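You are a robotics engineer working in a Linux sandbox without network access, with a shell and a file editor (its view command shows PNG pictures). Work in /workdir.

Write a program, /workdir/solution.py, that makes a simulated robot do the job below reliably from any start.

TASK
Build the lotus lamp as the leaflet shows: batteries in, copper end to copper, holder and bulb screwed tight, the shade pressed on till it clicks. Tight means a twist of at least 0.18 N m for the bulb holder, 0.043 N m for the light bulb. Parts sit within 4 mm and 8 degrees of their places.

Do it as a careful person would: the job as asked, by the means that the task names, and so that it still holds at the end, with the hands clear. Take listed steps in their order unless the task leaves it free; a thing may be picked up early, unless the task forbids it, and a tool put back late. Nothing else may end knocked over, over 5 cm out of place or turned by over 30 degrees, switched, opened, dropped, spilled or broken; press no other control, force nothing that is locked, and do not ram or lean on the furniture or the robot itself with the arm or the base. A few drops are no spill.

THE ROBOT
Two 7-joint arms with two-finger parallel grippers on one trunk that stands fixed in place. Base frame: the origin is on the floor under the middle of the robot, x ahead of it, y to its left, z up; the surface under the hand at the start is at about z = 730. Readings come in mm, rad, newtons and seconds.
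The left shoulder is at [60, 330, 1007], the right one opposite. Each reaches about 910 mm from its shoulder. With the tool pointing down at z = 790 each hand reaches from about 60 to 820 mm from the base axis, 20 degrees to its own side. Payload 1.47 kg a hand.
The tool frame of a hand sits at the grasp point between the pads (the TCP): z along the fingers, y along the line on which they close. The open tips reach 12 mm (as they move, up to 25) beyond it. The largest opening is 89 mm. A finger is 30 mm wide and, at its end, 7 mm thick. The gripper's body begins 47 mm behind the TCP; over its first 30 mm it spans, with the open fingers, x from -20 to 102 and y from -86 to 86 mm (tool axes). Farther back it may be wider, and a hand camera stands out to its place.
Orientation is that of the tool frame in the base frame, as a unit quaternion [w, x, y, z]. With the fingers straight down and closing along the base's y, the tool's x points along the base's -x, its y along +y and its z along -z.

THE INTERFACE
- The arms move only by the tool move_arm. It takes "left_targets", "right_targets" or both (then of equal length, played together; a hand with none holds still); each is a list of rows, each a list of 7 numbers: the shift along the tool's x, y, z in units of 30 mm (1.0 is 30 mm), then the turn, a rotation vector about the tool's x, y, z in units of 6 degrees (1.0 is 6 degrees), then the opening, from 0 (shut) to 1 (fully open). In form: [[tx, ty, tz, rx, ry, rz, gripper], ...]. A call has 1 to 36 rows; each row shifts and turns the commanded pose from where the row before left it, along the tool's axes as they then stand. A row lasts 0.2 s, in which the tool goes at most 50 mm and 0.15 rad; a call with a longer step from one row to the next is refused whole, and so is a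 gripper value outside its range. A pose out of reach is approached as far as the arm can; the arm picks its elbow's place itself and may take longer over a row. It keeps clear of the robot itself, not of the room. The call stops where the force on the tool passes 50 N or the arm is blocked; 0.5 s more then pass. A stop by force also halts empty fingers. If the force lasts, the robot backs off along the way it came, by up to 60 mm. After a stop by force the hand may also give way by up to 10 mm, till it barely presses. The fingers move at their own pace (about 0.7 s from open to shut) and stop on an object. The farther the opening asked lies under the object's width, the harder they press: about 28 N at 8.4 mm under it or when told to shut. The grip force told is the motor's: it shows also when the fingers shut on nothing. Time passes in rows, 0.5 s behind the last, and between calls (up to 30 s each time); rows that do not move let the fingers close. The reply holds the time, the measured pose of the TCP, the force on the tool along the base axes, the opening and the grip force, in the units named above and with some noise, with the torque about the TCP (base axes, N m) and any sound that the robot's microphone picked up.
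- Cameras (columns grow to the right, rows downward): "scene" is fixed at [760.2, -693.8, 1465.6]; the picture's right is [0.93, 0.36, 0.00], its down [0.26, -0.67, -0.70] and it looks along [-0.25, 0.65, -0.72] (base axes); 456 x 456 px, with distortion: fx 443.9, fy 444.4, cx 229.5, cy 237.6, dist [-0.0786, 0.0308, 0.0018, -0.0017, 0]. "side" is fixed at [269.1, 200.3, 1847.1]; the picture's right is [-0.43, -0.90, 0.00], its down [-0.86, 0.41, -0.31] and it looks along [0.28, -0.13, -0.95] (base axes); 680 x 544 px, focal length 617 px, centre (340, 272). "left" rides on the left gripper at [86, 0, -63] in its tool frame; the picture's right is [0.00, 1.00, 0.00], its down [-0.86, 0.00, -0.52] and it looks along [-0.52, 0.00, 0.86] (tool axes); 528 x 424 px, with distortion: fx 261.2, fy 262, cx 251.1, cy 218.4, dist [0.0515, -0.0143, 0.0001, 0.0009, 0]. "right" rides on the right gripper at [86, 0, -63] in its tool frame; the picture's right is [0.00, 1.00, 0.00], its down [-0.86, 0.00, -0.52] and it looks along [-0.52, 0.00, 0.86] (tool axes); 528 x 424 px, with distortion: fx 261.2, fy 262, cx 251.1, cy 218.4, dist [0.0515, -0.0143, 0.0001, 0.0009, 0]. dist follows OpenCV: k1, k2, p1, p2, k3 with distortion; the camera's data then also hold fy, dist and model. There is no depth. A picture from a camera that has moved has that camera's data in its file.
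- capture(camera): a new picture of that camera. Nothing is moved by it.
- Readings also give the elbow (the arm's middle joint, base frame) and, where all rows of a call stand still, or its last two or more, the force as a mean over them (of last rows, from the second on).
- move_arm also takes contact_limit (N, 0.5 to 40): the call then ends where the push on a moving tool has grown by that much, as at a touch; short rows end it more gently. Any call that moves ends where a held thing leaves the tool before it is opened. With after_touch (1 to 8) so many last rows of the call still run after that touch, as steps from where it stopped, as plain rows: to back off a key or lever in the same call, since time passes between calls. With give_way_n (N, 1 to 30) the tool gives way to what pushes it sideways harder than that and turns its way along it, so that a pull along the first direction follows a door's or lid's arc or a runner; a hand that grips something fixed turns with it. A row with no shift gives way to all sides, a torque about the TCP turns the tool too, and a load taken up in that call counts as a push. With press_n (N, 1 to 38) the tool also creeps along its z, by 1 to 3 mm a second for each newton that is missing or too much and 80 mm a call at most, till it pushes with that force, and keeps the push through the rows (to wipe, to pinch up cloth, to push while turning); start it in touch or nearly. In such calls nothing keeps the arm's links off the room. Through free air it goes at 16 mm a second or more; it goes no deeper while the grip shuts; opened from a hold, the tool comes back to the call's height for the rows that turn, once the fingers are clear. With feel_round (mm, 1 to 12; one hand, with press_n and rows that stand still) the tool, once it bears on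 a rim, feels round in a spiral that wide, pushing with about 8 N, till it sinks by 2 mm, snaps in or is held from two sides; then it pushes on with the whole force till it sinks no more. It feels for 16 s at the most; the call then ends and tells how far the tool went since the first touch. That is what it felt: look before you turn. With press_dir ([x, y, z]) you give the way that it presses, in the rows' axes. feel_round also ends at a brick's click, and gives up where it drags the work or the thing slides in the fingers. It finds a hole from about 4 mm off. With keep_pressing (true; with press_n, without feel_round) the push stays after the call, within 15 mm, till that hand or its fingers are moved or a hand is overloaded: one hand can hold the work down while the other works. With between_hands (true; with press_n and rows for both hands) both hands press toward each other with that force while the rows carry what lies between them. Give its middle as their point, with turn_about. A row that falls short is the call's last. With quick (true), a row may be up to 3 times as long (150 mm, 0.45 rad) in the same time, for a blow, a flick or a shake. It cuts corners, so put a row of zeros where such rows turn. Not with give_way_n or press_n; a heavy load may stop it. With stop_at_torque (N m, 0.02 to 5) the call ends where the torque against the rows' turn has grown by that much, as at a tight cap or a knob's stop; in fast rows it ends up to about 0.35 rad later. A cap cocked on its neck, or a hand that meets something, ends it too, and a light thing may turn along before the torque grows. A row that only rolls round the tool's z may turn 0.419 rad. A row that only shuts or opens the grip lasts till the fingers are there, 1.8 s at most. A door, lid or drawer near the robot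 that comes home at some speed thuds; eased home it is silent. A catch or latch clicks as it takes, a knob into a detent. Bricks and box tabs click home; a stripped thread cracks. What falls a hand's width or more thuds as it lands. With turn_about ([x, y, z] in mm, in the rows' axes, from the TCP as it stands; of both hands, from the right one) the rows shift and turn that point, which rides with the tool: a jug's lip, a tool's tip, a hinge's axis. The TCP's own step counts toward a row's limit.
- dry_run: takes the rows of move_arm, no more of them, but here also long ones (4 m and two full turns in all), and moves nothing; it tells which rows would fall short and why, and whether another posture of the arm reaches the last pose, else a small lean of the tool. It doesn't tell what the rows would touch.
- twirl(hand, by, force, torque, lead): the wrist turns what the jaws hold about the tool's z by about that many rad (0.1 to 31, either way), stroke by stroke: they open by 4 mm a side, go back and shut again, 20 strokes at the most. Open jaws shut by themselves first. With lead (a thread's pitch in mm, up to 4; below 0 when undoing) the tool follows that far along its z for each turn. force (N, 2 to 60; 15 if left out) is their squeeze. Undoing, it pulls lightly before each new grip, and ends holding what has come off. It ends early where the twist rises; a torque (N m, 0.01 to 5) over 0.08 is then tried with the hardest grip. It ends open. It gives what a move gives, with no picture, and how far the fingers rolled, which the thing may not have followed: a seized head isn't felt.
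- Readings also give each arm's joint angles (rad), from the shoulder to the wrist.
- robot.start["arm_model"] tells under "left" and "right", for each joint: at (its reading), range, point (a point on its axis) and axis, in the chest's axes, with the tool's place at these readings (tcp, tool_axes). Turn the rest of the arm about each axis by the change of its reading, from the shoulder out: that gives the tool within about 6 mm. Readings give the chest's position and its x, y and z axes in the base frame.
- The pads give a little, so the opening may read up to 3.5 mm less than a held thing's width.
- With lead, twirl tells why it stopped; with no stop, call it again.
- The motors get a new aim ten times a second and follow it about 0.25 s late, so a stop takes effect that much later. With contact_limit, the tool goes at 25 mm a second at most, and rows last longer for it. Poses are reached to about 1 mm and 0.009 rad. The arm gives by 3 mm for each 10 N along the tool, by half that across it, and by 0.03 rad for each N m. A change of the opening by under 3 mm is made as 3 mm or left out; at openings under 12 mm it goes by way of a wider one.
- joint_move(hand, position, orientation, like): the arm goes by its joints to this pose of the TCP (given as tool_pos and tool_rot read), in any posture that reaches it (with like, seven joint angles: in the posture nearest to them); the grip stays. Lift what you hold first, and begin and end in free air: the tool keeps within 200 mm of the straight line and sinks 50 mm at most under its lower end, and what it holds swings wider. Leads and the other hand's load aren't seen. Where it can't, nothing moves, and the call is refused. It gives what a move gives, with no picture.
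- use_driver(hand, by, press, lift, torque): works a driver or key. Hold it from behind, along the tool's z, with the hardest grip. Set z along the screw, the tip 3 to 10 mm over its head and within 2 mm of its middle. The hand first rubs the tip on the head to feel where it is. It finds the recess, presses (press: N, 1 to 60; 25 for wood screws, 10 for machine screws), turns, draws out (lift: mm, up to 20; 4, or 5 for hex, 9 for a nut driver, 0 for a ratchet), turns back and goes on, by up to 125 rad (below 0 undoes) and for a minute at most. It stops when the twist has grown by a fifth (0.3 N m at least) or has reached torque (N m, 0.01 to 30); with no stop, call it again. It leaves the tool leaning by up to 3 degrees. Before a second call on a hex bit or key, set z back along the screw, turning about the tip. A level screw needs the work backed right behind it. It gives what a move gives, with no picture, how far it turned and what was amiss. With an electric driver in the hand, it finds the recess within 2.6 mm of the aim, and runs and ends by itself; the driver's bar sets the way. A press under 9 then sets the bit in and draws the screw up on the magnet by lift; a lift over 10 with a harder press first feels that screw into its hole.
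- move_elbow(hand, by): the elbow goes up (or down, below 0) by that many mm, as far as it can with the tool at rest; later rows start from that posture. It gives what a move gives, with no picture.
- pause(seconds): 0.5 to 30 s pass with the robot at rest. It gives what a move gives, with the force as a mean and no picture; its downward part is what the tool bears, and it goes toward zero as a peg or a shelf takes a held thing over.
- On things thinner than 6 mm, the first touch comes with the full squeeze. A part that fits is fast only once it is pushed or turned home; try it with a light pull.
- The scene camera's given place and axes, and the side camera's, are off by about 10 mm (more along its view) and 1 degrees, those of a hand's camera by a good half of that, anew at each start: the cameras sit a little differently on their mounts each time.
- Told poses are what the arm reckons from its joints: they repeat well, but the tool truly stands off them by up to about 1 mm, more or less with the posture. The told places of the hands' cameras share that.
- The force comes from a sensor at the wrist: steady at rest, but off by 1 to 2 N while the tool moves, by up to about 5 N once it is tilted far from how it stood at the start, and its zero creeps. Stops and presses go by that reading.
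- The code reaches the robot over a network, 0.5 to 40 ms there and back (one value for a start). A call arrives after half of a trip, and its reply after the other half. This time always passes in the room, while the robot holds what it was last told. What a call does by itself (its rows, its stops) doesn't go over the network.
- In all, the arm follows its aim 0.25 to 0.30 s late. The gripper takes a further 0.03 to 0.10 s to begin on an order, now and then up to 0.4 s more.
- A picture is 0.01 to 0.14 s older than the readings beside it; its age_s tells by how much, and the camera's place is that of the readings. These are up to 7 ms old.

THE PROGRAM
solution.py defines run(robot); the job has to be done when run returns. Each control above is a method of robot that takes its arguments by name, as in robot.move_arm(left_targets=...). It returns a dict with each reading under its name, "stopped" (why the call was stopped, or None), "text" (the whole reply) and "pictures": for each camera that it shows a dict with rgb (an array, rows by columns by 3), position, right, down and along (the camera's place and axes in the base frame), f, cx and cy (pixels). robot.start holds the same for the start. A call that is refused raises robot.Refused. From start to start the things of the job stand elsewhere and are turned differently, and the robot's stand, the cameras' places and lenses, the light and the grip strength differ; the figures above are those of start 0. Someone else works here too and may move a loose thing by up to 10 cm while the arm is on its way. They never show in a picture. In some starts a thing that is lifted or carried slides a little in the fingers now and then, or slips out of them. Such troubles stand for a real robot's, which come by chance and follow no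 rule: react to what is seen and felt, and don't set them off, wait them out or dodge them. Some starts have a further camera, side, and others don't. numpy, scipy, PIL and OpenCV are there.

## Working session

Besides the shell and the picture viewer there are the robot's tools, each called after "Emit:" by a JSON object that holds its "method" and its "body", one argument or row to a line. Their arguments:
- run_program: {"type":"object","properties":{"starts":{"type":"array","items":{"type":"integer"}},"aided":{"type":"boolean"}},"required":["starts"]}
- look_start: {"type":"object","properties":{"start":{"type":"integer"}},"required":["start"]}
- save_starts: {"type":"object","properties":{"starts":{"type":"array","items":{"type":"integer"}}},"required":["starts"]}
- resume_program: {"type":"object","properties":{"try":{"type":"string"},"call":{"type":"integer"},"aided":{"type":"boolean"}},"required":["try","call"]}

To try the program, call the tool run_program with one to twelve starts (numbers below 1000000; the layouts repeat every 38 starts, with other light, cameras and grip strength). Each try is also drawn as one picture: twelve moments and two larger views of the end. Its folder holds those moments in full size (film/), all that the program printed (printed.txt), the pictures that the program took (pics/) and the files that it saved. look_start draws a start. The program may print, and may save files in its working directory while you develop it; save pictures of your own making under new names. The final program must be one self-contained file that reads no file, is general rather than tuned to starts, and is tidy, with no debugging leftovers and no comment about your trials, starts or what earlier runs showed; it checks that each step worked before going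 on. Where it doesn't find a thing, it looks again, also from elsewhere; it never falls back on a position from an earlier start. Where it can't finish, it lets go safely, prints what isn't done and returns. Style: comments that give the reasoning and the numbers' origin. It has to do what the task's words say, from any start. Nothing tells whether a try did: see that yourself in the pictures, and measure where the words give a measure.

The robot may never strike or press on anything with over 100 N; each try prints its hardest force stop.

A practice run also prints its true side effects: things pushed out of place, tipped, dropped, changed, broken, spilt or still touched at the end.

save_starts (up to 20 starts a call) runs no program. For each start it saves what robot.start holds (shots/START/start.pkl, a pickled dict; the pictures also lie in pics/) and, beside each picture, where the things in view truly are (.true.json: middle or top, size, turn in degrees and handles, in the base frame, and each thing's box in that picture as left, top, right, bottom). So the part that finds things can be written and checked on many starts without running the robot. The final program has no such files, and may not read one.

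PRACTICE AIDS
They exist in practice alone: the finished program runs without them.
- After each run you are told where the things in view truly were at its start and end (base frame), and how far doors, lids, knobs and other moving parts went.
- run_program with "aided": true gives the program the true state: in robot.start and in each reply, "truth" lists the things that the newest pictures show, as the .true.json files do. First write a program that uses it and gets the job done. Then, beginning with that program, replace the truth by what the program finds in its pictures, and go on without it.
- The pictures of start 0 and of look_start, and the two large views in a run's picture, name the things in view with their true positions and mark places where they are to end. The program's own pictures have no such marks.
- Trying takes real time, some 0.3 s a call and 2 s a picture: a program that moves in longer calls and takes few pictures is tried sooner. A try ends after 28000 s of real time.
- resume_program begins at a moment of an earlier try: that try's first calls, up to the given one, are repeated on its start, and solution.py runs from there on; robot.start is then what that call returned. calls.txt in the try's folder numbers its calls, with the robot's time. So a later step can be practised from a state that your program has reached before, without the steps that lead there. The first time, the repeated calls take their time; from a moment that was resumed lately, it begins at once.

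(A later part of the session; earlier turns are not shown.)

```bash
cd /workdir && cat src/c_view.py src/d_fit.py
```

```text
# ---------------------------------------------------------------- pictures

class View:
    """A picture of a hand's camera with the camera's corrected place."""

    def __init__(self, picture, arm):
        self.rgb = np.ascontiguousarray(picture["rgb"], np.uint8)
        self.focal = np.array([picture["f"], picture.get("fy", picture["f"])], float)
        self.centre = np.array([picture["cx"], picture["cy"]], float)
        self.dist = np.array(picture.get("dist", [0] * 5), float)
        axes = Rotation.from_matrix(np.array([picture["right"], picture["down"], picture["along"]]).T)
        self.told = pose(picture["position"], axes.as_matrix())
        self.hand, self.gap = arm.pose, arm.gap
        self.correct(arm.mount)
        # Logarithms make contrast independent of the light's strength: brightness, red-green, yellow-blue.
        log = np.log(cv2.GaussianBlur(self.rgb.astype(np.float32), (0, 0), 0.6) + 16)
        red, green, blue = cv2.split(log)
        self.tones = np.dstack([log.mean(2), 1.3 * (red - green), 1.3 * ((red + green) / 2 - blue)])

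    def correct(self, mount):
        frame = self.told @ pose(mount[:3], turn(mount[3:]))
        self.eye, self.axes = frame[:3, 3], frame[:3, :3]
        self.clear = np.zeros(self.rgb.shape[:2], np.uint8)
        self.clear[3:-3, 3:-3] = 1
        self.hide_hand(self.hand, self.gap)

    def hide(self, points):
        """Leaves out the part of the picture that a convex thing with these corners covers."""
        points = points[(points - self.eye) @ self.axes[:, 2] > 15]
        if len(points) > 2:
            cv2.fillConvexPoly(self.clear, cv2.convexHull(np.round(self.project(points)).astype(np.int32)), 0)

    def hide_hand(self, hand, gap):
        for box in gripper_boxes(gap)[:8]:
            self.hide(carry(hand, corners(box + [[-0.5], [0.5]])))

    def shows(self, points):
        column, row = np.clip(np.round(self.project(points)).astype(int), 0, np.array(self.clear.shape[::-1]) - 1).T
        return self.clear[row, column].T > 0

    def project(self, points):
        q = (points - self.eye) @ self.axes
        depth = np.maximum(q[..., 2], 1e-3)
        x, y = np.clip(q[..., 0] / depth, -2, 2), np.clip(q[..., 1] / depth, -2, 2)
        k1, k2, p1, p2, k3 = self.dist
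        r = np.minimum(x * x + y * y, 3)
        bent = [x * k + 2 * p1 * x * y + p2 * (r + 2 * x * x), y * k + p1 * (r + 2 * y * y) + 2 * p2 * x * y]
        return np.stack(bent, -1) * self.focal + self.centre

    def rays(self, pixels):
        """Unit directions of these pixels in the camera's own axes."""
        flat = ((pixels - self.centre) / self.focal).reshape(-1, 1, 2)
        flat = cv2.undistortPoints(flat, np.eye(3), self.dist).reshape(-1, 2)
        return unit(np.c_[flat, np.ones(len(flat))])

    def sample(self, image, points):
        """Values of the image where a 2D array of points shows; 0 outside the picture."""
        return cv2.remap(image, self.project(points).astype(np.float32), None, cv2.INTER_LINEAR)


def calibrate(views):
    """How the camera truly sits on the hand, from marks that show in two of its pictures.

    With the right mount the two rays to a mark meet. Returns the mount and the marks' places.
    """
    sift, matcher = cv2.SIFT_create(contrastThreshold=0.015), cv2.BFMatcher()
    found = []
    for view in views:
        marks, looks = sift.detectAndCompute(cv2.cvtColor(view.rgb, cv2.COLOR_RGB2GRAY), None)
        if len(marks) > 10:
            # OpenCV's SIFT reports its marks a quarter of a pixel too far right and down.
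            found.append((view.told, view.rays(np.array([m.pt for m in marks]) - 0.25), looks))
    pairs = [((a[0], b[0]), (a[1][best.queryIdx], b[1][best.trainIdx]))
             for a, b in itertools.combinations(found, 2)
             for best, second in matcher.knnMatch(a[2], b[2], 2)
             if best.distance < 0.7 * second.distance
             and a[1][best.queryIdx] @ b[1][best.trainIdx] < 0.9999]    # the fingers never move in the picture
    if len(pairs) < 60:
        raise Trouble("the pictures show too little to check the camera")
    frames, rays = (np.array(column) for column in zip(*pairs))

    def lines(mount):
        cameras = frames @ pose(mount[:3], turn(mount[3:]))
        return cameras[..., :3, 3], (cameras[..., :3, :3] @ rays[..., None])[..., 0]

    def misses(mount):
        eyes, ways = lines(mount)
        normals = np.cross(unit(eyes[:, 1] - eyes[:, 0])[:, None], ways)
        angles = (normals[:, 0] * ways[:, 1]).sum(1) / np.linalg.norm(normals, axis=(1, 2))
        return angles * views[0].focal[0]

    mount = np.zeros(6)
    for pixels in (5, 2, 0.7, 0.3):
        mount = least_squares(misses, mount, loss="cauchy", f_scale=pixels).x
    eyes, ways = lines(mount)
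    across = np.cross(ways[:, 0], ways[:, 1])
    square = np.maximum((across ** 2).sum(1), 1e-9)
    depth = (np.cross(eyes[:, 1] - eyes[:, 0], ways[:, 1]) * across).sum(1) / square
    sure = (abs(misses(mount)) < 0.5) & (square > 0.02) & (depth > 0)
    return mount, (eyes[:, 0] + ways[:, 0] * depth[:, None])[sure]


# ---------------------------------------------------------------- shapes and their fit to pictures

def spaced(line, step):
    """Points about a step apart along a broken line, and the line's direction at each."""
    points, ways = [], []
    for a, b in zip(line[:-1], line[1:]):
        count = max(1, round(np.linalg.norm(b - a) / step))
        points.append(a + (np.arange(count)[:, None] + 0.5) / count * (b - a))
        ways.append(np.tile(unit(b - a), (count, 1)))
    return np.vstack(points), np.vstack(ways)


def circle(radius, height, step):
    angles = np.linspace(0, 2 * np.pi, int(np.clip(2 * np.pi * radius / step, 12, 90)) + 1)
    return np.c_[radius * np.cos(angles), radius * np.sin(angles), np.full(len(angles), height)]


def box_edges(low, high):
    """Rows of point and the normals of the two faces that meet there, along the edges of a box."""
    box, rows = np.array([low, high], float), []
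    for axis, i, j in itertools.product(range(3), (0, 1), (0, 1)):
        first, second = (axis + 1) % 3, (axis + 2) % 3
        ends = box.copy()
        ends[:, first], ends[:, second] = box[i, first], box[j, second]
        rows += [[point, (2 * i - 1) * np.eye(3)[first], (2 * j - 1) * np.eye(3)[second]]
                 for point in spaced(ends, 2.5)[0]]
    return np.array(rows)


class Shape:
    """A body turned about z from a profile of (radius, height), with what stands out from it.

    rings are its sharp round edges; petal is half the rim of one of its fold petals;
    blocks are boxes on it, each there four times, mirrored in x and y.
    """

    def __init__(self, profile, rings, petal=(), fold=1, blocks=()):
        self.profile, self.petal, self.fold = np.array(profile, float), np.array(petal, float), fold
        self.middle = np.array([0, 0, self.profile[[0, -1], 1].mean()])
        wall, ways = spaced(self.profile, 2.0)
        slopes = np.arctan2(-ways[:, 0], ways[:, 1])
        # At a rounded outer corner the outline stays while the normal sweeps from one wall to the next.
        legs = np.diff(self.profile, axis=0)
        legs = np.arctan2(-legs[:, 0], legs[:, 1])
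        for corner, before, after in zip(self.profile[1:], legs, legs[1:]):
            if tuple(corner) not in rings:
                sweep = np.arange(before, after, 0.08)[1:]
                wall, slopes = np.vstack([wall, np.tile(corner, (len(sweep), 1))]), np.r_[slopes, sweep]
        self.wall = np.c_[wall, np.cos(slopes), np.sin(slopes)]
        self.blocks = [np.sort(np.array(block) * [x, y, 1], axis=0)
                       for block in blocks for x in (1, -1) for y in (1, -1)]
        self.creases = np.vstack([np.zeros((0, 3, 3))] + [box_edges(*block) for block in self.blocks])
        lines = [self.petal * [1, side, 1] @ turn(UP * 360 * k / fold).T
                 for k in range(fold) for side in (1, -1) if len(petal)]
        lines += [circle(*ring, 2.0) for ring in rings]
        self.points, self.ways = (np.vstack(column) for column in zip(*(spaced(line, 3.0) for line in lines)))

    def surface(self):
        """Points about 3 mm apart all over the shape."""
        skin = np.vstack([[0, self.profile[0, 1]], self.profile, [0, self.profile[-1, 1]]])
        points = [circle(radius, height, 3.0) for radius, height in np.vstack([spaced(skin, 3.0)[0], self.profile])]
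        points += [self.creases[:, 0]]
        if len(self.petal):
            rim = spaced(np.vstack([[10, 5, 3], self.petal]), 3.0)[0]       # petals spring from low on the hub
            # Across its width a petal is cupped, by 0.27 of its half width.
            blade = np.array([(x, y * t, z - 0.27 * y * (1 - t * t))
                              for x, y, z in rim for t in np.linspace(-1, 1, int(y / 1.5) + 2)])
            points += [blade @ turn(UP * 360 * k / self.fold).T for k in range(self.fold)]
        return np.vstack(points)

    def edges(self, eye):
        """The edge points that an eye sees, and for each the direction across the edge."""
        radius, height, out, up = self.wall.T
        cosine = (radius * out - up * (eye[2] - height)) / np.maximum(out * np.hypot(*eye[:2]), 1e-6)
        grazed = abs(cosine) < 1
        angle = np.arctan2(eye[1], eye[0]) + np.r_[np.arccos(cosine[grazed]), -np.arccos(cosine[grazed])]
        radius, height, out, up = np.tile(self.wall[grazed], (2, 1)).T
        facing = (self.creases[:, 1:] * (eye - self.creases[:, :1])).sum(2) > 0
        outline = self.creases[facing[:, 0] != facing[:, 1]]
        sharp = np.vstack([self.points, outline[:, 0]])
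        ways = np.vstack([self.ways, np.cross(outline[:, 1], outline[:, 2])])
        points = np.vstack([np.c_[radius * np.cos(angle), radius * np.sin(angle), height], sharp])
        normals = np.vstack([np.c_[out * np.cos(angle), out * np.sin(angle), up], unit(np.cross(ways, sharp - eye))])
        sight = points[:, None] + unit(eye - points)[:, None] * np.array([[1, 2, 4, 7, 11, 16, 22, 30]]).T
        body = np.interp(sight[..., 2] + 0.02, self.profile[:, 1], self.profile[:, 0], 0, 0)
        seen = (np.hypot(sight[..., 0], sight[..., 1]) > body - 0.25).all(1)
        for low, high in self.blocks:
            seen &= ~((sight > low + 0.05) & (sight < high - 0.05)).all(2).any(1)
        return points[seen], normals[seen]


class Line:
    """A straight edge, which can be fitted like a shape."""

    def __init__(self, ends):
        self.middle = ends.mean(0)
        self.points, self.ways = spaced(ends, 5.0)

    def edges(self, eye):
        return self.points, unit(np.cross(self.ways, self.points - eye))


def find_edges(shape, frame, views, reach):
    """Looks up to reach mm across each edge of the shape for an edge in the pictures.

    Returns rows of point, normal, offset of the edge found, its weight (0 to 1) and the pixel size.
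    """
    steps = np.linspace(-1, 1, 25)
    rows = [np.zeros((0, 9))]
    for view in views:
        points, normals = shape.edges(carry(inverse(frame), view.eye))
        points, normals = carry(frame, points), normals @ frame[:3, :3].T
        clear = view.shows(points)
        points, normals = points[clear], normals[clear]
        if not len(points):
            continue
        pixel = np.linalg.norm(points - view.eye, axis=1) / view.focal[0]
        span = np.maximum(reach, 1.5 * pixel)
        line = points[:, None] + normals[:, None] * (span[:, None] * steps)[..., None]
        half = (normals * 0.7 * pixel[:, None])[:, None]
        rise = np.linalg.norm(view.sample(view.tones, line + half) - view.sample(view.tones, line - half), axis=2)
        peak = np.zeros_like(rise)
        peak[:, 1:-1] = (rise[:, 1:-1] >= rise[:, :-2]) & (rise[:, 1:-1] > rise[:, 2:])
        each, best = np.arange(len(rise)), np.clip(np.argmax(peak * np.sqrt(rise) * np.exp(-steps ** 2), 1), 1, 23)
        before, top, after = (rise[each, best + k] for k in (-1, 0, 1))
        between = np.clip(0.5 * (before - after) / np.minimum(before - 2 * top + after, -1e-6), -0.5, 0.5)
        # Grain makes steps of about 0.03 in the tones; from 0.18 on an edge is beyond doubt.
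        weight = np.clip((top - 0.03) / 0.15, 0, 1) * peak[each, best]
        rows.append(np.c_[points, normals, (steps[best] + between / 12) * span, weight, pixel])
    return np.vstack(rows)


def agreement(shape, frame, views):
    """The share of the shape's edges, 0 to 1, that the pictures show within a pixel of their place."""
    rows = find_edges(shape, frame, views, 0)
    return (rows[:, 7] * np.exp(-0.5 * (rows[:, 6] / rows[:, 8]) ** 2)).sum() / max(len(rows), 30)


def fit(shape, guess, views, reach=4.0, slack=(20, 20, 20, 20, 20, 20), axes=np.eye(3)):
    """Moves the shape from the guess till its edges lie on those of the pictures.

    slack tells how far the guess may be wrong: mm along the axes, then degrees about them.
    """
    both = np.kron(np.eye(2), axes)
    stiffness = both @ np.diag(np.r_[slack[:3], np.radians(slack[3:])] ** -2.0) @ both.T
    frame = guess
    for span in reach * np.array([1, 1, 0.7, 0.7, 0.5, 0.35, 0.25, 0.2]):
        rows = find_edges(shape, frame, views, span)
        centre = carry(frame, shape.middle)
        slopes = np.c_[rows[:, 3:6], np.cross(rows[:, :3] - centre, rows[:, 3:6])]
        offset, weight, pixel = rows[:, 6:].T
        strayed = np.r_[centre - carry(guess, shape.middle), np.radians(turn_vector(frame[:3, :3] @ guess[:3, :3].T))]
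        change = np.zeros(6)
        for narrowing in (2, 3, 4, 5):
            misfit = (offset - slopes @ change) * narrowing / np.maximum(span, 2 * pixel)
            trust = weight / (1 + misfit ** 2) / (2 * pixel) ** 2
            change = np.linalg.solve(slopes.T @ (slopes * trust[:, None]) + stiffness,
                                     slopes.T @ (trust * offset) - stiffness @ strayed)
        frame = pose(centre + change[:3], turn(np.degrees(change[3:]))) @ shifted(frame, -centre)
    return frame
```

```bash
cd /workdir && cat src/f_map.py; cat build.sh lg.sh res.py sub.py st.py
```

```text
# ---------------------------------------------------------------- finding the parts

CELL = 2.0


def likeness(tones, colour):
    """How near the tones are to a colour, 0 to 1. Shading shifts brightness, and glare pales strong colours."""
    spread = [0.12 if colour == WHITE else 0.4, 0.06 + 0.3 * abs(colour[1]), 0.06 + 0.3 * abs(colour[2])]
    off = (tones - np.float32(colour)) / np.float32(spread)
    if colour == WHITE:
        off[..., 0] = np.minimum(off[..., 0], 0)
    if colour == BLACK:
        off[..., 0] = np.maximum(off[..., 0], 0)
    return np.exp(-0.5 * (off ** 2).sum(-1))


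def disc(radius):
    size = 2 * round(radius / CELL) + 1
    return cv2.getStructuringElement(cv2.MORPH_ELLIPSE, (size, size))


def patches(mask):
    """Outlines of the patches in a mask, largest first, without thin strands."""
    mask = cv2.morphologyEx(np.uint8(mask), cv2.MORPH_OPEN, disc(6))
    outlines = cv2.findContours(mask, cv2.RETR_EXTERNAL, cv2.CHAIN_APPROX_SIMPLE)[0]
    if not outlines:
        raise Trouble("the table and its boards are not to be seen")
    return sorted(outlines, key=cv2.contourArea, reverse=True)


def best_fit(kind, guess, views, enough):
    """The best fit of a part near the guess, however it is tipped, and its agreement with the pictures."""
    shape, rot = kind.shape, guess[:3, :3]
    upright = turn(swing(rot[:, 2], UP)) @ rot
    starts = [rot, upright] + [rot @ turn(level(0) * 180)] * kind.rolls
    always = len(starts)
    starts += [upright @ turn(UP * kind.period * k / 3) for k in (1, 2) if 0 < kind.period < 90]
    starts += [turn(level(way) * tip) @ upright for tip in ((35, 90, 65) if kind.rolls else (16,))
               for way in range(0, 360, 30 if tip == 90 else 60)]
    centre, bottom = carry(guess, shape.middle), carry(guess, kind.cloud)[:, 2].min()
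    best, score = guess, 0.0
    for count, start in enumerate(starts):
        if count >= always and score > enough:
            break
        frame = pose(centre, start) @ pose(-shape.middle)
        frame[2, 3] += bottom - carry(frame, kind.cloud)[:, 2].min()
        frame = fit(shape, frame, views, np.clip(kind.radius / 2, 5, 8))
        # A part sunk into the table would hide its ill-fitting end, so sinking counts against it.
        agreed = agreement(shape, frame, views) - 0.08 * max(0, TABLE - 3 - carry(frame, kind.cloud)[:, 2].min())
        if agreed > score:
            best, score = frame, agreed
    return best, score


class Map:
    """The table from above: the median of the pictures, laid on a plane half way up the low parts.

    Tall things (the stem, the hands) fall on different cells in each picture and drop out.
    """

    def __init__(self, views, leaflet):
        self.views = views
        x, y = np.meshgrid(np.arange(180, 960, CELL), np.arange(-640, 820, CELL), indexing="ij")
        self.grid = np.dstack([x, y, np.full(x.shape, TABLE + 15)])
        layers = np.array([view.sample(view.tones, self.grid) for view in views])
        seen = np.array([view.shows(self.grid) & (unit(view.eye - self.grid)[..., 2] > 0.65) for view in views])
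        covered = seen.any(0)

        # The grey table is the bright ground with the least colour; it is each picture's white balance.
        rough = self.median(layers, seen)
        bright = covered & (rough[..., 0] > np.median(rough[covered, 0]) - 0.15)
        tint = np.linalg.norm(rough[..., 1:], axis=2)
        grey = bright & (tint < np.percentile(tint[bright], 40))
        for layer, cells in zip(layers, seen):
            layer -= np.median(layer[cells & grey] if (cells & grey).sum() > 200 else rough[grey], axis=0)
        self.tones = self.median(layers, seen)

        self.bare, wood = (likeness(self.tones, colour) > 0.5 for colour in (GREY, WOOD))
        self.table = cv2.fillConvexPoly(np.zeros(x.shape, np.uint8), cv2.convexHull(patches(self.bare)[0]), 1) > 0
        self.boards = np.any([self.board(patch) for patch in patches(wood & self.table)[:2]], axis=0)
        # White parts are hardly brighter than the table, so its uneven lighting is taken out.
        ground = np.float32((self.bare | wood) & self.table)
        light = cv2.GaussianBlur(ground * (self.tones[..., 0] - np.float32(WOOD[0]) * wood), (0, 0), 12)
        self.tones[..., 0] -= light / (cv2.GaussianBlur(ground, (0, 0), 12) + 0.02)

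        # The leaflet's drawings look like parts, so the ground at and behind it is not searched.
        behind = np.zeros(covered.shape, np.uint8)
        behind[self.cells(leaflet)] = 1
        behind = cv2.dilate(np.maximum.accumulate(behind, axis=0), disc(60)) > 0
        self.free = (cv2.dilate(np.uint8(self.table), disc(10)) > 0) & ~behind & (x < 880)

    @staticmethod
    def median(layers, seen):
        ranked = np.sort(np.where(seen[..., None], layers, np.float32(9)), axis=0)
        count = seen.sum(0)[None, ..., None]
        low, high = (np.take_along_axis(ranked, np.maximum(k, 0), 0)[0] for k in ((count - 1) // 2, count // 2))
        return np.where(count[0] > 0, (low + high) / 2, np.float32(-0.5))

    def board(self, patch):
        """The cells of the board that shows as this patch, and 2 mm round it. Its sides are fitted one by one."""
        ends = self.grid[0, 0, :2] + CELL * cv2.boxPoints(cv2.minAreaRect(patch))[:, ::-1]
        ends = np.c_[ends, np.full(4, BOARD)]
        inside = True
        for side in zip(ends, np.roll(ends, 1, axis=0)):
            views = [view for view in self.views if unit(view.eye - np.mean(side, axis=0))[2] > 0.65]
            frame = fit(Line(np.array(side)), pose(), views, 14, (20, 20, 0.01, 0.01, 0.01, 5))
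            a, b = carry(frame, np.array(side))
            inward = unit(np.cross(UP, b - a))
            inside &= (self.grid - a) @ inward * np.sign((ends.mean(0) - a) @ inward) > -2
        return inside

    def cells(self, points):
        index = np.round((points[..., :2] - self.grid[0, 0, :2]) / CELL).astype(int)
        return tuple(np.moveaxis(np.clip(index, 0, np.array(self.grid.shape[:2]) - 1), -1, 0))

    def ground(self, points):
        return np.where(self.boards[self.cells(points)], BOARD, TABLE)

    def footprint(self, points, margin=0):
        mask = np.zeros(self.free.shape, np.uint8)
        mask[self.cells(points)] = 1
        return cv2.dilate(cv2.morphologyEx(mask, cv2.MORPH_CLOSE, disc(4)), disc(margin)) > 0

    def matches(self, kind):
        """For each cell, how well the part's colours match there, and the best way for it to lie."""
        ways = [turn(UP * yaw) for yaw in np.arange(0, kind.period or 1, 10)]
        if kind.rolls:
            ways += [turn(level(way) * 90) for way in range(0, 360, 15 if kind.height > 20 else 60)]
        colours = [likeness(self.tones, colour) * self.free for colour, _, _ in kind.paints]
        half = int(np.linalg.norm(kind.cloud - kind.shape.middle, axis=1).max() / CELL) + 7
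        scores = []
        for way in ways:
            cells = np.round((kind.cloud - kind.shape.middle) @ way.T / CELL).astype(int)[:, :2] + half
            score = 0
            for colour, (paint, low, high) in zip(colours, kind.paints):
                inside = np.zeros((2 * half + 1,) * 2, np.uint8)
                inside[tuple(cells[(kind.cloud[:, 2] >= low) & (kind.cloud[:, 2] <= high)].T)] = 1
                inside = cv2.morphologyEx(inside, cv2.MORPH_CLOSE, disc(2))
                halo = np.float32(cv2.dilate(inside, disc(10)) - cv2.dilate(inside, disc(2)))
                score += cv2.filter2D(colour, -1, np.float32(inside / inside.sum() - halo / halo.sum()))
            scores.append(score / len(colours))
        best = np.max(scores, axis=0)
        if kind in (SMALL, SPACER):     # white hardly shows on the table, but the hub's dark hole does
            brightness = self.tones[..., 0].copy()
            ring = cv2.circle(np.zeros((7, 7), np.uint8), (3, 3), 3, 1)
            best = np.maximum(best, 0) / 2 + np.clip(cv2.erode(brightness, ring) - brightness, 0, 0.5)
        return best, np.array(ways)[np.argmax(scores, axis=0)]

    def find(self, kind, count, refuted=()):
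        """The likeliest parts of the kind. Colour proposes places; the edges in the pictures decide.

        refuted are places where a close look has not borne one out. The ground under a part is not searched again.
        """
        score, ways = self.matches(kind)
        score *= self.free
        found = []
        for _ in range(count + 6):
            cell = np.unravel_index(np.argmax(score), score.shape)
            place, colour = self.grid[cell], float(score[cell])
            if colour < 0.08 or sum(merit > colour + 0.7 for merit, _ in found) >= count:
                break
            score[np.linalg.norm(self.grid - place, axis=2) < 18] = 0
            guess = shifted(pose(rot=ways[cell]) @ pose(-kind.shape.middle), place)
            guess[2, 3] += self.ground(place) - carry(guess, kind.cloud)[:, 2].min()
            views = sorted((view for view in self.views if view.shows(place)),
                           key=lambda view: np.linalg.norm(view.eye - place))
            frame, agreed = best_fit(kind, guess, views[:5], 0.72)
            thing = Thing(kind, frame)
            if abs(thing.cloud[:, 2].min() - TABLE - 3) < 10 and np.linalg.norm((thing.centre - place)[:2]) < 14:
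                doubts = sum(np.linalg.norm(spot - thing.centre) < 12 for spot in refuted)
                found.append((agreed + colour - 0.4 * doubts, thing))
                thing.why = (round(colour, 2), round(float(agreed), 2))  # DBG
        things = []
        for _, thing in sorted(found, key=lambda entry: -entry[0]):
            if len(things) < count and self.free[self.cells(thing.centre)]:
                things.append(thing)
                self.free &= ~self.footprint(thing.cloud, 3)
        return things

    def distances(self, mask):
        """For each cell, how far it is to the nearest cell of the mask."""
        return CELL * cv2.distanceTransform(np.uint8(~mask), cv2.DIST_L2, cv2.DIST_MASK_PRECISE)


def leaflet_marks(marks):
    """Of the marks in the room, those in a dense patch above the parts' height."""
    marks = marks[(marks[:, 2] > TABLE + 60) & (marks[:, 2] < TABLE + 300)]
    places = np.unique(np.round(marks / 10), axis=0) * 10
    return places[(np.linalg.norm(places[:, None] - places, axis=2) < 45).sum(1) > 5]


#!/bin/bash
# build.sh [final] [extra files]
cd /workdir
if [ "$1" = final ]; then cat src/[a-z]_*.py | grep -v '# DBG$' | python -c "
import sys,re; print(re.sub(r'\n{4,}','\n\n\n',sys.stdin.read()).rstrip())" > solution.py
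else cat src/[a-z]_*.py "$@" src/dbg.py > solution.py; fi
python -m py_compile solution.py && wc -l solution.py
#!/bin/bash
# lg.sh [run prefix] : log of the newest (or named) run without the survey's list
d=$(ls -d /workdir/runs/${1}* | tail -1); echo $d; grep -v '^   [a-z]' $d/log.txt | cut -c1-${W:-190}
"""res.py RUN index : build solution.py that resumes at that snapshot; prints the call number"""
import sys,glob,pickle,zlib,base64,os
f=sorted(glob.glob(f'/workdir/runs/{sys.argv[1]}*'))[-1]; D=pickle.load(open(f+'/dbg.pkl','rb'))
if len(sys.argv)<3:
    for i,s in enumerate(D['states']): print(i,s['call'],s['label'])
else:
    s=D['states'][int(sys.argv[2])]
    open('/tmp/resume.py','w').write('_RESUME = %r\n'%base64.b64encode(zlib.compress(pickle.dumps(s))).decode())
    os.system('./build.sh /tmp/resume.py'); print(os.path.basename(f),s['call'],s['label'])
def sub(f,a,b):
    s=open(f).read(); assert s.count(a)==1,(f,a,s.count(a)); open(f,'w').write(s.replace(a,b))
"""offline access to a run's debug dump"""
import os,glob,pickle,types,builtins,sys
os.chdir('/workdir')
src=''.join(open(f).read() for f in sorted(glob.glob('/workdir/src/[a-z]_*.py')))+open('/workdir/src/dbg.py').read().replace("open('log.txt', 'a')","__import__('sys').stdout")
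open('/tmp/SRC.py','w').write(src)
exec(compile(src,'/tmp/SRC.py','exec'))
from mont import mont
class R0:
    start=pickle.load(open('/workdir/shots/0/start.pkl','rb'))
    class Refused(Exception): pass
def folder(r): return sorted(glob.glob(f'/workdir/runs/{r}*'))[-1]
def load(r): return pickle.load(open(folder(r)+'/dbg.pkl','rb'))
def job_of(D,i=-1):
    j=Job(R0); restore(j,D['states'][i]); return j
def view_of(D,n,eye=None):
    s=D['shots'][n]; pic=dict(s['pic']); pic['rgb']=cv2.imdecode(pic['rgb'],1)
    v=View(pic,types.SimpleNamespace(pose=s['pose'],gap=s['gap'],mount=s['mount'])); v.number=n
    if eye is not None: v.eye=eye
    return v
```

```bash
cd /workdir && ./lg.sh 033 | tail -120 | cut -c1-230
```

```text
    inspect 0.86 [461.22 266.35 739.34] [-0.04 -0.03  1.  ] [-0.41 -0.29 -2.79]
    cost 7.7
    grasp left [464.7  268.3  761.39] [ 0.04  0.03 -1.  ] 39 in part [ 4.33  2.5  26.85] [ 0. -0. -1.]
    last look 0.89 [-0.44 -0.24 -0.22]
    gap 42.2 28.2 [-0.2  0.1  0. ]
    lamp 0.76 [431.76  73.36 730.  ] -47.5 [ 0.09 -0.13]
    in hand 0.82 [-1.1   0.48  2.33] [-0.14 -2.9  -0.2 ] 42.2
    going to 216.0 True 228.0 [-0.2  0.3  0.4]
    FELT 208.2 [ -0.2   0.2 -19.8] nd): it sank and bears again, or is held from two sides [ 0.4 -0.1  1.4]
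    lamp 0.76 [431.89  73.55 730.  ] -47.3 [0.22 0.06]
    down to 208.2 beside [-0.9   0.39]
    SEAT stamen crown 0.76 [-0.9  -0.99 -0.17] [ 0.33 -0.03 -0.01]
== the bulb holder at 216 mm at 798 s, call 547, real 1221
      dry: 7 right hand would fall short: row 6, 7 (row 6: the arm would meet the other arm; short by 14.0 mm and 0.07 rad; no clear posture reaches the last pose from here; it does with the
      dry: 8 right hand would fall short: row 7, 8 (row 7: the arm would meet the other arm; short by 14.0 mm and 0.07 rad; no clear posture reaches the last pose from here; it does with the
      dry: 8 right hand would fall short: row 6, 7, 8 (row 6: the arm would meet the other arm; short by 13.0 mm and 0.07 rad; no clear posture reaches the last pose from here; it does with 
    NO ROUTE right [ 354.12  105.56 1051.17] [-84.68  -8.19 107.89 104.51  38.39  72.59 -32.2 ]
      dry: 11 right hand would fall short: row 10, 11 (row 10: the arm would meet the other arm; short by 42.0 mm and 0.105 rad; no clear posture reaches the last pose from here; it does wit
      dry: 12 right hand would fall short: row 11, 12 (row 11: the arm would meet the other arm; short by 42.0 mm and 0.105 rad; no clear posture reaches the last pose from here; it does wit
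      dry: 12 right hand would fall short: row 10, 11, 12 (row 10: the arm would meet the other arm; short by 37.0 mm and 0.087 rad; no clear posture reaches the last pose from here; it does
    NO ROUTE right [ 354.12  105.56 1051.17] [ -7.79 -26.3   -0.17 122.38  -0.11  83.71   0.  ]
!! TROUBLE the right hand cannot get there ['put_on:1589', 'bring:1597', 'fetch:1267', 'take_over:1222', 'measure_lamp:1208', 'look_at:1202', 'travel:1184']
== the bulb holder at 216 mm at 814 s, call 560, real 1234
    lamp 0.68 [431.6   74.52 730.  ] -48.1 [-0.07  1.03]
  stand [431.6   74.52 730.  ] -48 -> [431.6   74.52 730.  ] -48
    lamp 0.64 [431.2   74.84 730.  ] -47.2 [-0.4   0.33]
    skew [ 0.4   1.51 -0.18]
    inspect 0.8 [538.28 -84.26 751.59] [0. 0. 1.] [ 0.43 -0.35 -0.71]
    cost 0.1
    grasp right [538.28 -84.19 767.52] [-0. -0. -1.] 3 in part [ 0.   -0.   32.44] [ 0. -0. -1.]
    last look 0.84 [-0.22 -0.07  0.58]
    gap 31.7 28.0 [-0.9 -0.2  1. ]
    lamp 0.72 [431.25  74.91 730.  ] -47.5 [0.06 0.07]
    in hand 0.69 [0.38 0.61 0.78] [ 0.25 -1.19  0.13] 31.7
    going to 216.0 True 220.3 [-0.3  0.2  0.4]
    going to 215.0 True 220.3 [-0.2  0.3  0.6]
    going to 215.0 True 220.3 [-0.1  0.1  0.3]
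    lamp 0.73 [431.23  74.69 730.  ] -47.8 [ 0.03 -0.16]
    down to 220.3 beside [-0.77  0.43]
    SEAT bulb holder 0.75 [-0.05  0.18 -0.7 ] [-0.96 -0.93 -0.03]
== tightening the bulb holder at 907 s, call 635, real 1356
    lamp 0.69 [431.04  74.62 730.  ] -47.8 [-0.16 -0.22]
    twirl [429.9  75.  980.1] fingers rolled: 16.581 | strokes: 7
    twirl [430.1  75.2 979.1] fingers rolled: 8.639 | strokes: 6 | stopped: the twist at the wrist rose to the torque asked for
    twirl [430.1  75.2 979.1] fingers rolled: 8.639 | strokes: 6 | stopped: the twist at the wrist rose to the torque asked for
    SEAT bulb holder 0.72 [-0.59 -0.66  0.18] [-0.72  0.52  0.01]
== the light bulb at 236 mm at 1027 s, call 644, real 1766
    inspect 0.86 [ 459.18 -306.74  746.26] [ 0.97 -0.25  0.08] [-0.39 -0.7   0.94]
    cost 7.4
    grasp right [ 463.98 -306.38  764.76] [ 0.05 -0.1  -0.99] -18 in part [-13.9   11.67  28.5 ] [ 0.77 -0.64 -0.  ]
    last look 0.87 [ 0.21 -0.14  0.26]
    gap 22.1 28.2 [-1.  -0.4  0.4]
    lamp 0.73 [430.51  74.2  730.  ] -50.6 [-0.68 -0.64]
    in hand 0.82 [ 1.11  0.54 -0.15] [-0.03 -2.37 -0.03] 22.1
    going to 237 True 242.3 [-0.1  2.8  0.8]
    going to 234 True 242.2 [-0.4  0.6  0.8]
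    going to 234 True 242.2 [-0.3  2.2  0.5]
    lamp 0.71 [430.44  74.19 730.  ] -50.6 [-0.07 -0.01]
    down to 242.2 beside [-0.85  0.93]
    SEAT light bulb 0.7 [-0.12  0.02  0.32] [ 0.04  0.06 -0.  ]
== tightening the light bulb at 1059 s, call 672, real 1818
    lamp 0.7 [430.43  74.09 730.  ] -50.6 [-0.08 -0.11]
    twirl [ 429.8   75.2 1014.2] fingers rolled: 7.4 | strokes: 4
    twirl [ 429.2   74.5 1011.5] fingers rolled: 4.922 | strokes: 5 | stopped: the twist at the wrist rose to the torque asked for
    twirl [ 429.2   74.5 1011.5] fingers rolled: 4.922 | strokes: 5 | stopped: the twist at the wrist rose to the torque asked for
    SEAT light bulb 0.69 [-0.28  0.67 -0.06] [ 0.28  0.15 -0.01]
== the shade at 236 mm at 1132 s, call 681, real 2017
    inspect 0.86 [ 341.64 -368.7   752.15] [-0.57 -0.8  -0.16] [-5.16 -7.52 -0.83]
    cost 15.8
    grasp right [ 345.59 -371.77  765.62] [-0.2   0.33 -0.92] -116 in part [10.91  9.15 29.5 ] [-0.77 -0.64 -0.  ]
    last look 0.87 [-0.53  0.08 -0.17]
    gap 43.9 28.0 [-0.6 -0.3  0.3]
    lamp 0.73 [430.4   74.07 730.  ] -50.8 [-0.11 -0.14]
    in hand 0.91 [1.01 0.91 0.86] [ 0.34  0.4  -0.07] 43.9
    going to 237 False 237.7 [-0.8  1.3  0.5]
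    going to 234 True 237.2 [-0.8  1.4  0.9]
    going to 234 False 237.0 [-2.8 -0.7  6.6]
    lamp 0.71 [430.61  74.18 730.  ] -50.7 [ 0.1  -0.02]
    down to 237.0 beside [-0.26  0.46]
    SEAT shade 0.81 [-0.11  0.27 -4.28] [-0.11  0.4   0.01]
== pressing the shade home at 1173 s, call 710, real 2068
    lamp 0.72 [430.66  73.96 730.  ] -50.7 [ 0.15 -0.25]
    press 1052.0 [-1.2 -0.3  2. ] 
    press 1051.5 [-1.  -0.3  3.6] 
    press 1051.3 [-1.1 -1.   5.6] 
    press 1051.2 [-1.5 -0.4  7. ] 
    press 1051.0 [-1.7 -1.1  8.6] 
    press 1051.0 [-1.7 -1.1 10.3] 
    press 1050.9 [-1.9 -1.9 13.5] 
    press 1050.8 [-1.9 -2.2 15. ] 
    press 1050.7 [-1.3 -2.2 16.9] 
    press 1050.2 [-0.6 -2.1 18.2] 
    press 1050.1 [-0.7 -2.  20.2] 
    HEARD heard: snap
    press 1049.5 [-1.2 -3.2 21. ] heard: snap
!! TROUBLE the right hand did not arrive (stopped in row 4 (right hand): the held thing left the tool; the commanded pose is now the measured one) ['press_shade:1758', 'move:235']
== pressing the shade home at 1194 s, call 727, real 2149
    lamp 0.72 [430.98  74.   730.  ] -50.6 [ 0.46 -0.2 ]
  stand [430.98  74.   730.  ] -51 -> [430.98  74.   730.  ] -51
    lamp 0.79 [430.89  73.3  730.  ] -50.3 [-0.09 -0.7 ]
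    skew [-0.35  1.99 -0.94]
    lamp 0.79 [430.79  73.26 730.  ] -50.1 [-0.1  -0.04]
    press 1051.4 [1.8 0.4 2.4] 
    press 1051.3 [0.2 0.7 4.7] 
    press 1051.2 [-0.4  1.1  6.5] 
    press 1051.1 [-1.6  1.9  9.6] 
    press 1051.0 [-2.2  2.4 11.5] 
    press 1050.7 [-1.4  2.2 12.6] 
    press 1050.6 [-2.5  1.4 14.1] 
    press 1050.6 [-3.   1.6 16. ] 
    press 1050.5 [-4.1  2.5 19.1] 
    press 1050.4 [-3.2  3.1 20.4] 
    press 1050.4 [-5.2  3.3 22.6] 
    press 1050.4 [-4.4  3.7 24.1] 
    press 1050.3 [-5.2  4.6 27.2] 
    press 1050.3 [-5.8  5.  28.9] 
    press 1050.2 [-6.2  5.1 30.4] 
    SEAT shade 0.87 [1.18 0.18 0.57] [ 0.98 -1.71  0.04]
!! TROUBLE the shade has not clicked ['press_shade:1761']
end 1282 s, call 798, real 2306
```

```bash
cd /workdir && for r in 028 029 030 031 032 033; do d=$(ls -d runs/${r}* | tail -1); echo $d; grep -E "^==|in hand|HEARD|FELT" $d/log.txt | cut -c1-130 | awk '/^==/{h=$0; next}{print substr(h,4,28) " |" $0}'; done | tail -70
```

```text
runs/028_start0
runs/029_start0
runs/030_start0
the first battery at 0 s, ca |    in hand 0.89 [-0.25  0.12 -0.98] [ 0.11 -0.51  0.03] 13.9
the first battery at 0 s, ca |    in hand 0.95 [ 0.16 -0.03  0.36] [-0.53 -0.08  0.06] 13.9
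the first battery at 139 s,  |    in hand 0.76 [-0.34 -0.59 -0.43] [-0.18  0.38  0.07] 13.9
the first battery at 139 s,  |    in hand 0.83 [ 0.03 -0.47 -0.12] [ 0.53  1.83 -0.47] 13.9
the first battery at 139 s,  |    in hand 0.94 [-1.06 -0.14  0.12] [-0.01 -0.63 -0.01] 13.9
the first battery at 262 s,  |    in hand 0.91 [ 0.45 -0.04 -0.59] [-0.72  0.68  0.24] 13.9
the first battery at 262 s,  |    in hand 0.92 [ 0.4  -0.17  0.32] [-0.07 -0.23 -0.01] 13.9
runs/031_start0
the first battery at 0 s, ca |    in hand 0.9 [ 1.17  0.31 -0.72] [-0.6  -0.01  0.02] 13.5
the first battery at 0 s, ca |    in hand 0.93 [ 0.26 -0.02 -0.  ] [ 0.26 -1.22  0.15] 13.5
the second battery at 153 s, |    in hand 0.91 [ 0.06  0.02 -0.08] [-0.17 -1.04 -0.09] 13.9
the second battery at 153 s, |    in hand 0.95 [ 0.19 -0.1   0.25] [ 0.21  0.12 -0.  ] 13.9
the foot cover at 14 mm at 2 |    in hand 0.7 [0.34 0.8  0.56] [ 0.12  0.28 -0.01] 24.1
the foot cover at 14 mm at 2 |    HEARD heard: thud
the stem sleeve at 54 mm at  |    in hand 0.72 [-0.92  0.29  1.42] [ 0.02 -0.19  0.01] 18.2
the stem sleeve at 54 mm at  |    HEARD heard: thud
the leaf pair at 70 mm at 27 |    in hand 0.84 [-0.07  0.51  0.78] [ 0.19  0.23 -0.36] 22.1
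the stem sleeve at 82 mm at  |    in hand 0.7 [-0.93  0.1   1.91] [0.02 0.28 0.  ] 17.5
the leaf pair at 98 mm at 33 |    in hand 0.86 [-1.39  0.19  1.37] [ 0.87  0.4  -0.49] 22.1
the stem sleeve at 110 mm at |    in hand 0.83 [1.27 0.36 0.31] [-0.26  0.69  0.11] 16.5
the calyx at 126 mm at 402 s |    in hand 0.85 [-1.28  0.71  0.69] [ 0.07 -0.03  0.93] 26.1
the large petal tier at 140  |    in hand 0.78 [-0.08  0.25  0.75] [-0.4  -0.27  0.25] 21.4
the large petal tier at 140  |    FELT -79.1 [ -2.9   0.2 -79.8]  [ 0.  -0.3 -0.1]
the spacer at 156 mm at 484  |    in hand 0.83 [-0.    0.16  0.88] [-0.09 -0.04 -0.01] 18.2
the medium petal tier at 165 |    in hand 0.7 [-0.13  0.29  0.69] [-0.31 -0.36 -0.15] 21.4
the medium petal tier at 165 |    FELT -63.3 [ -0.6   0.  -62.8] stopped in row 2 (left hand): it sank and bears again, or is held from two sides; the commanded
the spacer at 181 mm at 554  |    in hand 0.82 [-0.45  0.09  0.52] [-0.08  0.7   0.03] 16.8
the spacer at 181 mm at 554  |    FELT -47.1 [ -0.9  -0.1 -47.4] stopped in row 2 (left hand): it sank and bears again, or is held from two sides; the commanded
runs/032_start0
runs/033_start0
the foot cover at 14 mm at 2 |    in hand 0.68 [-0.33  0.75  0.69] [ 0.12  0.11 -0.01] 23.1
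the stem sleeve at 54 mm at  |    in hand 0.72 [ 2.26  0.01 -0.65] [-0.07  5.95  0.24] 17.5
the stem sleeve at 54 mm at  |    FELT 68.4 [  0.    0.2 -80.2]  [ 0.1 -5.   2.1]
the leaf pair at 70 mm at 31 |    in hand 0.83 [-0.58  0.58  0.69] [-0.13 -0.19  0.32] 22.1
the leaf pair at 70 mm at 31 |    HEARD heard: thud
the stem sleeve at 82 mm at  |    in hand 0.75 [ 1.68  0.01 -0.6 ] [-0.13  6.11  0.37] 17.5
the stem sleeve at 82 mm at  |    FELT 81.7 [ -1.8  -4.4 -77.2] and): it sank and bears again, or is held from two side [ 0.5 -0.8  0.7]
the leaf pair at 98 mm at 44 |    in hand 0.87 [-0.46  0.1   0.78] [ 0.58  0.2  -0.29] 22.1
the leaf pair at 98 mm at 44 |    FELT 152.8 [ -0.2  -0.8 -73.7] and): it sank and bears again, or is held from two side [-0.9 -1.1  1.2]
the stem sleeve at 110 mm at |    in hand 0.84 [1.08 0.32 0.26] [-0.19  1.2   0.12] 16.5
the stem sleeve at 110 mm at |    FELT 129.8 [ -0.8  -0.6 -80.1]  [-0.7 -0.3  0. ]
the calyx at 126 mm at 519 s |    in hand 0.86 [-0.66  0.77  1.09] [ 0.41 -0.2   0.62] 26.1
the calyx at 126 mm at 519 s |    FELT 150.1 [ -0.9   0.1 -77.1] nd): it sank and bears again, or is held from two sides [0.1 0.1 0.3]
the large petal tier at 140  |    in hand 0.77 [-0.85  0.42  0.88] [-0.28 -0.35 -0.  ] 21.4
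the large petal tier at 140  |    FELT 148.2 [ -3.2   1.5 -80. ]  [-0.3  0.5  1.5]
the spacer at 156 mm at 607  |    in hand 0.82 [-0.45  0.14  1.22] [-0.08  1.58  0.06] 18.2
the spacer at 156 mm at 607  |    FELT 155.0 [ -1.4   0.1 -71.7] nd): it sank and bears again, or is held from two sides [0.3 0.2 0.6]
the medium petal tier at 165 |    in hand 0.7 [-0.13  0.44  0.63] [ 0.01 -0.8  -1.14] 20.5
the medium petal tier at 165 |    FELT 164.4 [ -0.7  -0.1 -62.8] nd): it sank and bears again, or is held from two sides [-0.2 -0.1  1.4]
the spacer at 181 mm at 685  |    in hand 0.83 [-0.55  0.08  0.45] [-0.07  1.04  0.04] 16.8
the spacer at 181 mm at 685  |    FELT 180.3 [ -1.3   0.  -47.8] nd): it sank and bears again, or is held from two sides [-0.3 -0.6  1.2]
the small petal tier at 190  |    in hand 0.54 [-2.55  0.21  1.95] [-0.13  1.1  -1.16] 21.1
the small petal tier at 190  |    FELT 191.0 [ -0.6  -0.7 -38.4] nd): it sank and bears again, or is held from two sides [-0.5 -0.3  1.3]
the stamen crown at 206 mm a |    in hand 0.82 [-1.1   0.48  2.33] [-0.14 -2.9  -0.2 ] 42.2
the stamen crown at 206 mm a |    FELT 208.2 [ -0.2   0.2 -19.8] nd): it sank and bears again, or is held from two sides [ 0.4 -0.1  1.4]
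the bulb holder at 216 mm at |    in hand 0.69 [0.38 0.61 0.78] [ 0.25 -1.19  0.13] 31.7
the light bulb at 236 mm at  |    in hand 0.82 [ 1.11  0.54 -0.15] [-0.03 -2.37 -0.03] 22.1
the shade at 236 mm at 1132  |    in hand 0.91 [1.01 0.91 0.86] [ 0.34  0.4  -0.07] 43.9
pressing the shade home at 1 |    HEARD heard: snap
```

```bash
cd /workdir && cat t23.py; python res.py 033; ./lg.sh 033 | sed -n 1,95p | cut -c1-170
```

```text
from st import *
import time
D=load(sys.argv[1])
for i,s in enumerate(D['states']):
    if s['left'] is None or 'battery' in s['label'] or 'ing the' in s['label']: continue
    j=job_of(D,i); name,step,kind,seat,yaw=j.steps()[-s['left']]
    th=next(t for t in j.loose if t.kind is kind); arm=j.nearest(th.centre); o=j.other(arm); o.pose=j.post(o)
    fall = max(0, 170 - seat) / (2.5 if kind.period else 4); t0=time.time()
    g=j.plan_grasp(arm,th,lambda arm, part: j.placing(arm, kind, part, seat, yaw) is not None,fall)
    if g is None: print(name,'NONE'); continue
    part=inverse(g[1])@upright_in(g[1],th); h=j.lamp.frame@j.placing(arm,kind,part,seat,yaw)@inverse(part)
    print(name,arm.side,'cost %.1f'%g[0],'lean %.0f'%np.degrees(np.arctan2(part[0,2],-part[2,2])),'hub in tool',part[:3,3],'roll %.0f'%arm.roll(g[1]),'at lamp roll %.0f strain %.1f'%(arm.roll(h),arm.strain(h)),'clear %.1f'%box_distance(h,gripper_boxes(30),j.lamp.cloud),'%.1fs'%(time.time()-t0))
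0 141 the foot cover at 14 mm
1 178 the stem sleeve at 54 mm
2 207 the leaf pair at 70 mm
3 258 the stem sleeve at 82 mm
4 286 the leaf pair at 98 mm
5 313 the stem sleeve at 110 mm
6 342 the calyx at 126 mm
7 379 the large petal tier at 140 mm
8 406 the spacer at 156 mm
9 433 the medium petal tier at 165 mm
10 462 the spacer at 181 mm
11 489 the small petal tier at 190 mm
12 520 the stamen crown at 206 mm
13 547 the bulb holder at 216 mm
14 560 TROUBLE the right hand cannot get there
15 598 the bulb holder at 216 mm
16 635 tightening the bulb holder
17 644 the light bulb at 236 mm
18 672 tightening the light bulb
19 681 the shade at 236 mm
20 710 pressing the shade home
21 727 TROUBLE the right hand did not arrive (stopped in row 4 (right hand): the held thing left the tool; the commanded pose is now the measured one)
22 767 pressing the shade home
23 798 TROUBLE the shade has not clicked
/workdir/runs/033_start0
== the foot cover at 14 mm at 212 s, call 141, real 167
    lamp 0.86 [431.98  77.96 730.  ] -46.7 [0.3 0.4]
    skew [ 0.67 -0.17 -0.98]
    inspect 0.8 [ 619.06 -357.51  755.76] [ 0. -0.  1.] [-0.34 -0.53  0.38]
    cost 21.0
    grasp right [ 622.21 -352.18  791.79] [-0.32 -0.55 -0.77] 62 in part [ 3.13  5.42 56.02] [-0.32 -0.56 -0.77]
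    last look 0.7 [ 0.18  0.05 -0.37]
    gap 23.1 27.8 [0.  0.1 0.5]
    lamp 0.84 [432.02  78.01 730.  ] -46.5 [0.05 0.05]
    in hand 0.68 [-0.33  0.75  0.69] [ 0.12  0.11 -0.01] 23.1
    going to 216.0 False 215.5 [-0.1 -0.2 -0.1]
    going to 13.0 False 13.4 [-1.  -1.2  3. ]
    lamp 0.77 [432.06  77.63 730.  ] -46.7 [ 0.08 -0.34]
    down to 13.4 beside [-0.61  0.5 ]
    SEAT foot cover 0.65 [ 0.15  0.33 -0.53] [ 0.04 -0.44 -0.01]
== the stem sleeve at 54 mm at 260 s, call 178, real 220
    inspect 0.97 [ 600.78 -263.07  743.09] [-0. -0. -1.] [-0.35 -0.1   0.28]
    cost 20.9
    grasp right [ 604.7  -267.64  766.33] [-0.41  0.49 -0.77] -57 in part [ 3.87 -4.61 31.24] [-0.41  0.49 -0.77]
    last look 0.94 [-0.07  0.1   0.5 ]
    gap 17.5 27.7 [0.2 0.1 0.6]
    lamp 0.75 [432.04  78.88 730.  ] -46.7 [0.06 0.92]
    in hand 0.72 [ 2.26  0.01 -0.65] [-0.07  5.95  0.24] 17.5
    going to 216.0 False 216.4 [ 0.8 -1.7  0.4]
    going to 53.0 True 148.6 [ 1.  -3.1 -0.3]
    FELT 68.4 [  0.    0.2 -80.2]  [ 0.1 -5.   2.1]
    going to 53.0 False 54.0 [ 0.1 -4.8  2.9]
    lamp 0.72 [432.04  79.03 730.  ] -46.7 [0.06 1.07]
    down to 54.0 beside [ 0.96 -0.74]
    SEAT stem sleeve 0.69 [0.23 0.21 0.66] [-0.03  0.02  0.  ]
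== the leaf pair at 70 mm at 313 s, call 207, real 299
    inspect 0.94 [ 667.33 -179.31  741.37] [ 0. -0.  1.] [-0.2  -0.64  0.64]
    other arm 40.07500966357421 131.61238946749432
    cost 40.1
    grasp right [ 667.35 -179.38  763.27] [-0.  0. -1.] -2 in part [ 0.   0.  27.9] [-0. -0. -1.]
    last look 0.89 [ 0.15 -0.06  0.18]
    gap 22.1 28.3 [ 0.1 -0.2  0.9]
    lamp 0.72 [431.98  79.13 730.  ] -46.7 [0.01 1.16]
    in hand 0.83 [-0.58  0.58  0.69] [-0.13 -0.19  0.32] 22.1
    going to 216.0 False 215.7 [-0.2  0.1  0. ]
    going to 165.0 False 165.4 [-0.4  0.7 -0.3]
    lamp 0.67 [432.1   79.24 730.  ] -46.7 [0.12 1.27]
    down to 165.4 beside [-0.36 -0.41]
    HEARD heard: thud
    SEAT leaf pair 0.82 [ 0.06  0.78 -0.34] [ 0.05 -0.22 -5.32]
    grasp right [434.51  70.85 831.72] [-0.16  0.62 -0.77] -122 in part [-7.9  -0.97 32.04] [ 0.64  0.08 -0.77]
    last look 0.8 [-0.57 -0.29  0.06]
    gap 21.4 27.7 [-1.6 -1.7  0.7]
    SEAT leaf pair 0.81 [-0.28  0.21  0.05] [ 0.05  0.04 -4.1 ]
    grasp right [434.13  70.64 832.08] [-0.18  0.62 -0.77] -121 in part [-7.9  -0.97 32.04] [ 0.64  0.08 -0.77]
    last look 0.79 [-0.11 -0.64 -0.24]
    gap 21.4 27.7 [-1.2  0.1  0.9]
    SEAT leaf pair 0.81 [-0.19  0.27  0.15] [ 0.07 -0.06 -0.58]
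== the stem sleeve at 82 mm at 391 s, call 258, real 399
    inspect 0.97 [ 452.14 -219.38  743.75] [-0.01 -0.   -1.  ] [-0.19 -0.5   0.87]
    cost 19.7
    grasp right [ 457.85 -217.27  766.78] [-0.61 -0.22 -0.76] 4 in part [ 5.54  2.02 31.08] [-0.6  -0.22 -0.77]
    last look 0.93 [-0.02  0.05  0.12]
    gap 17.5 27.9 [0.1 0.2 0.6]
    lamp 0.79 [432.27  78.86 730.  ] -46.8 [0.29 0.89]
    in hand 0.75 [ 1.68  0.01 -0.6 ] [-0.13  6.11  0.37] 17.5
    going to 216.0 False 215.3 [ 0.3 -0.9  0.2]
    going to 81.0 True 159.1 [-0.3 -3.1  0.8]
    FELT 81.7 [ -1.8  -4.4 -77.2] and): it sank and bears again, or is held from two side [ 0.5 -0.8  0.7]
    lamp 0.76 [430.88  75.99 730.  ] -47.6 [-1.09 -1.98]
    down to 81.7 beside [-0.1  -1.76]
    SEAT stem sleeve 0.73 [0.11 0.02 1.31] [-0.04 -0.01  0.  ]
== the leaf pair at 98 mm at 445 s, call 286, real 484
    inspect 0.94 [657.04 -90.73 740.95] [0.18 0.04 0.98] [ 0.04 -0.52  1.4 ]
    other arm 35.40262228479099 56.60225419023316
    cost 35.4
    grasp right [661.05 -89.93 762.47] [-0.18 -0.04 -0.98] 1 in part [ 0.  -0.  27.9] [ 0. -0. -1.]
    last look 0.92 [ 0.05 -0.11  0.3 ]
    gap 22.1 27.8 [-0.2  0.   0.8]
    lamp 0.77 [430.98  75.35 730.  ] -48.3 [ 0.09 -0.64]
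    in hand 0.87 [-0.46  0.1   0.78] [ 0.58  0.2  -0.29] 22.1
    going to 216.0 True 226.5 [-0.9 -0.8 -0.4]
    FELT 152.8 [ -0.2  -0.8 -73.7] and): it sank and bears again, or is held from two side [-0.9 -1.1  1.2]
    lamp 0.75 [431.09  75.63 730.  ] -47.9 [ 0.2  -0.36]
    down to 152.8 beside [-0.18 -0.84]
    SEAT leaf pair 0.78 [ 0.43 -0.91 -0.04] [ 0.5   0.67 -1.34]
== the stem sleeve at 110 mm at 480 s, call 313, real 534
    inspect 0.91 [606.6  -17.45 737.83] [ 0.04 -1.   -0.01] [ 0.31 -0.43  1.29]
    cost 9.0
    grasp right [606.57 -12.09 756.44] [-0.01  0.01 -1.  ] 62 in part [18.28 -3.22 13.5 ] [-0.98  0.17 -0.  ]
    last look 0.84 [0.22 0.04 0.22]
    gap 16.8 28.1 [ 0.2 -0.3  1.6]
    lamp 0.79 [431.08  75.39 730.  ] -48.3 [ 0.2 -0.6]
    in hand 0.84 [1.08 0.32 0.26] [-0.19  1.2   0.12] 16.5
    going to 216.0 False 216.5 [-1.7 -1.5  0.5]
    going to 115.0 True 210.0 [-1.9 -2.2  1. ]
    FELT 129.8 [ -0.8  -0.6 -80.1]  [-0.7 -0.3  0. ]
    going to 115.0 False 115.0 [ 0.  -0.2 -0.1]
    lamp 0.77 [431.41  75.68 730.  ] -48.1 [ 0.53 -0.3 ]
```

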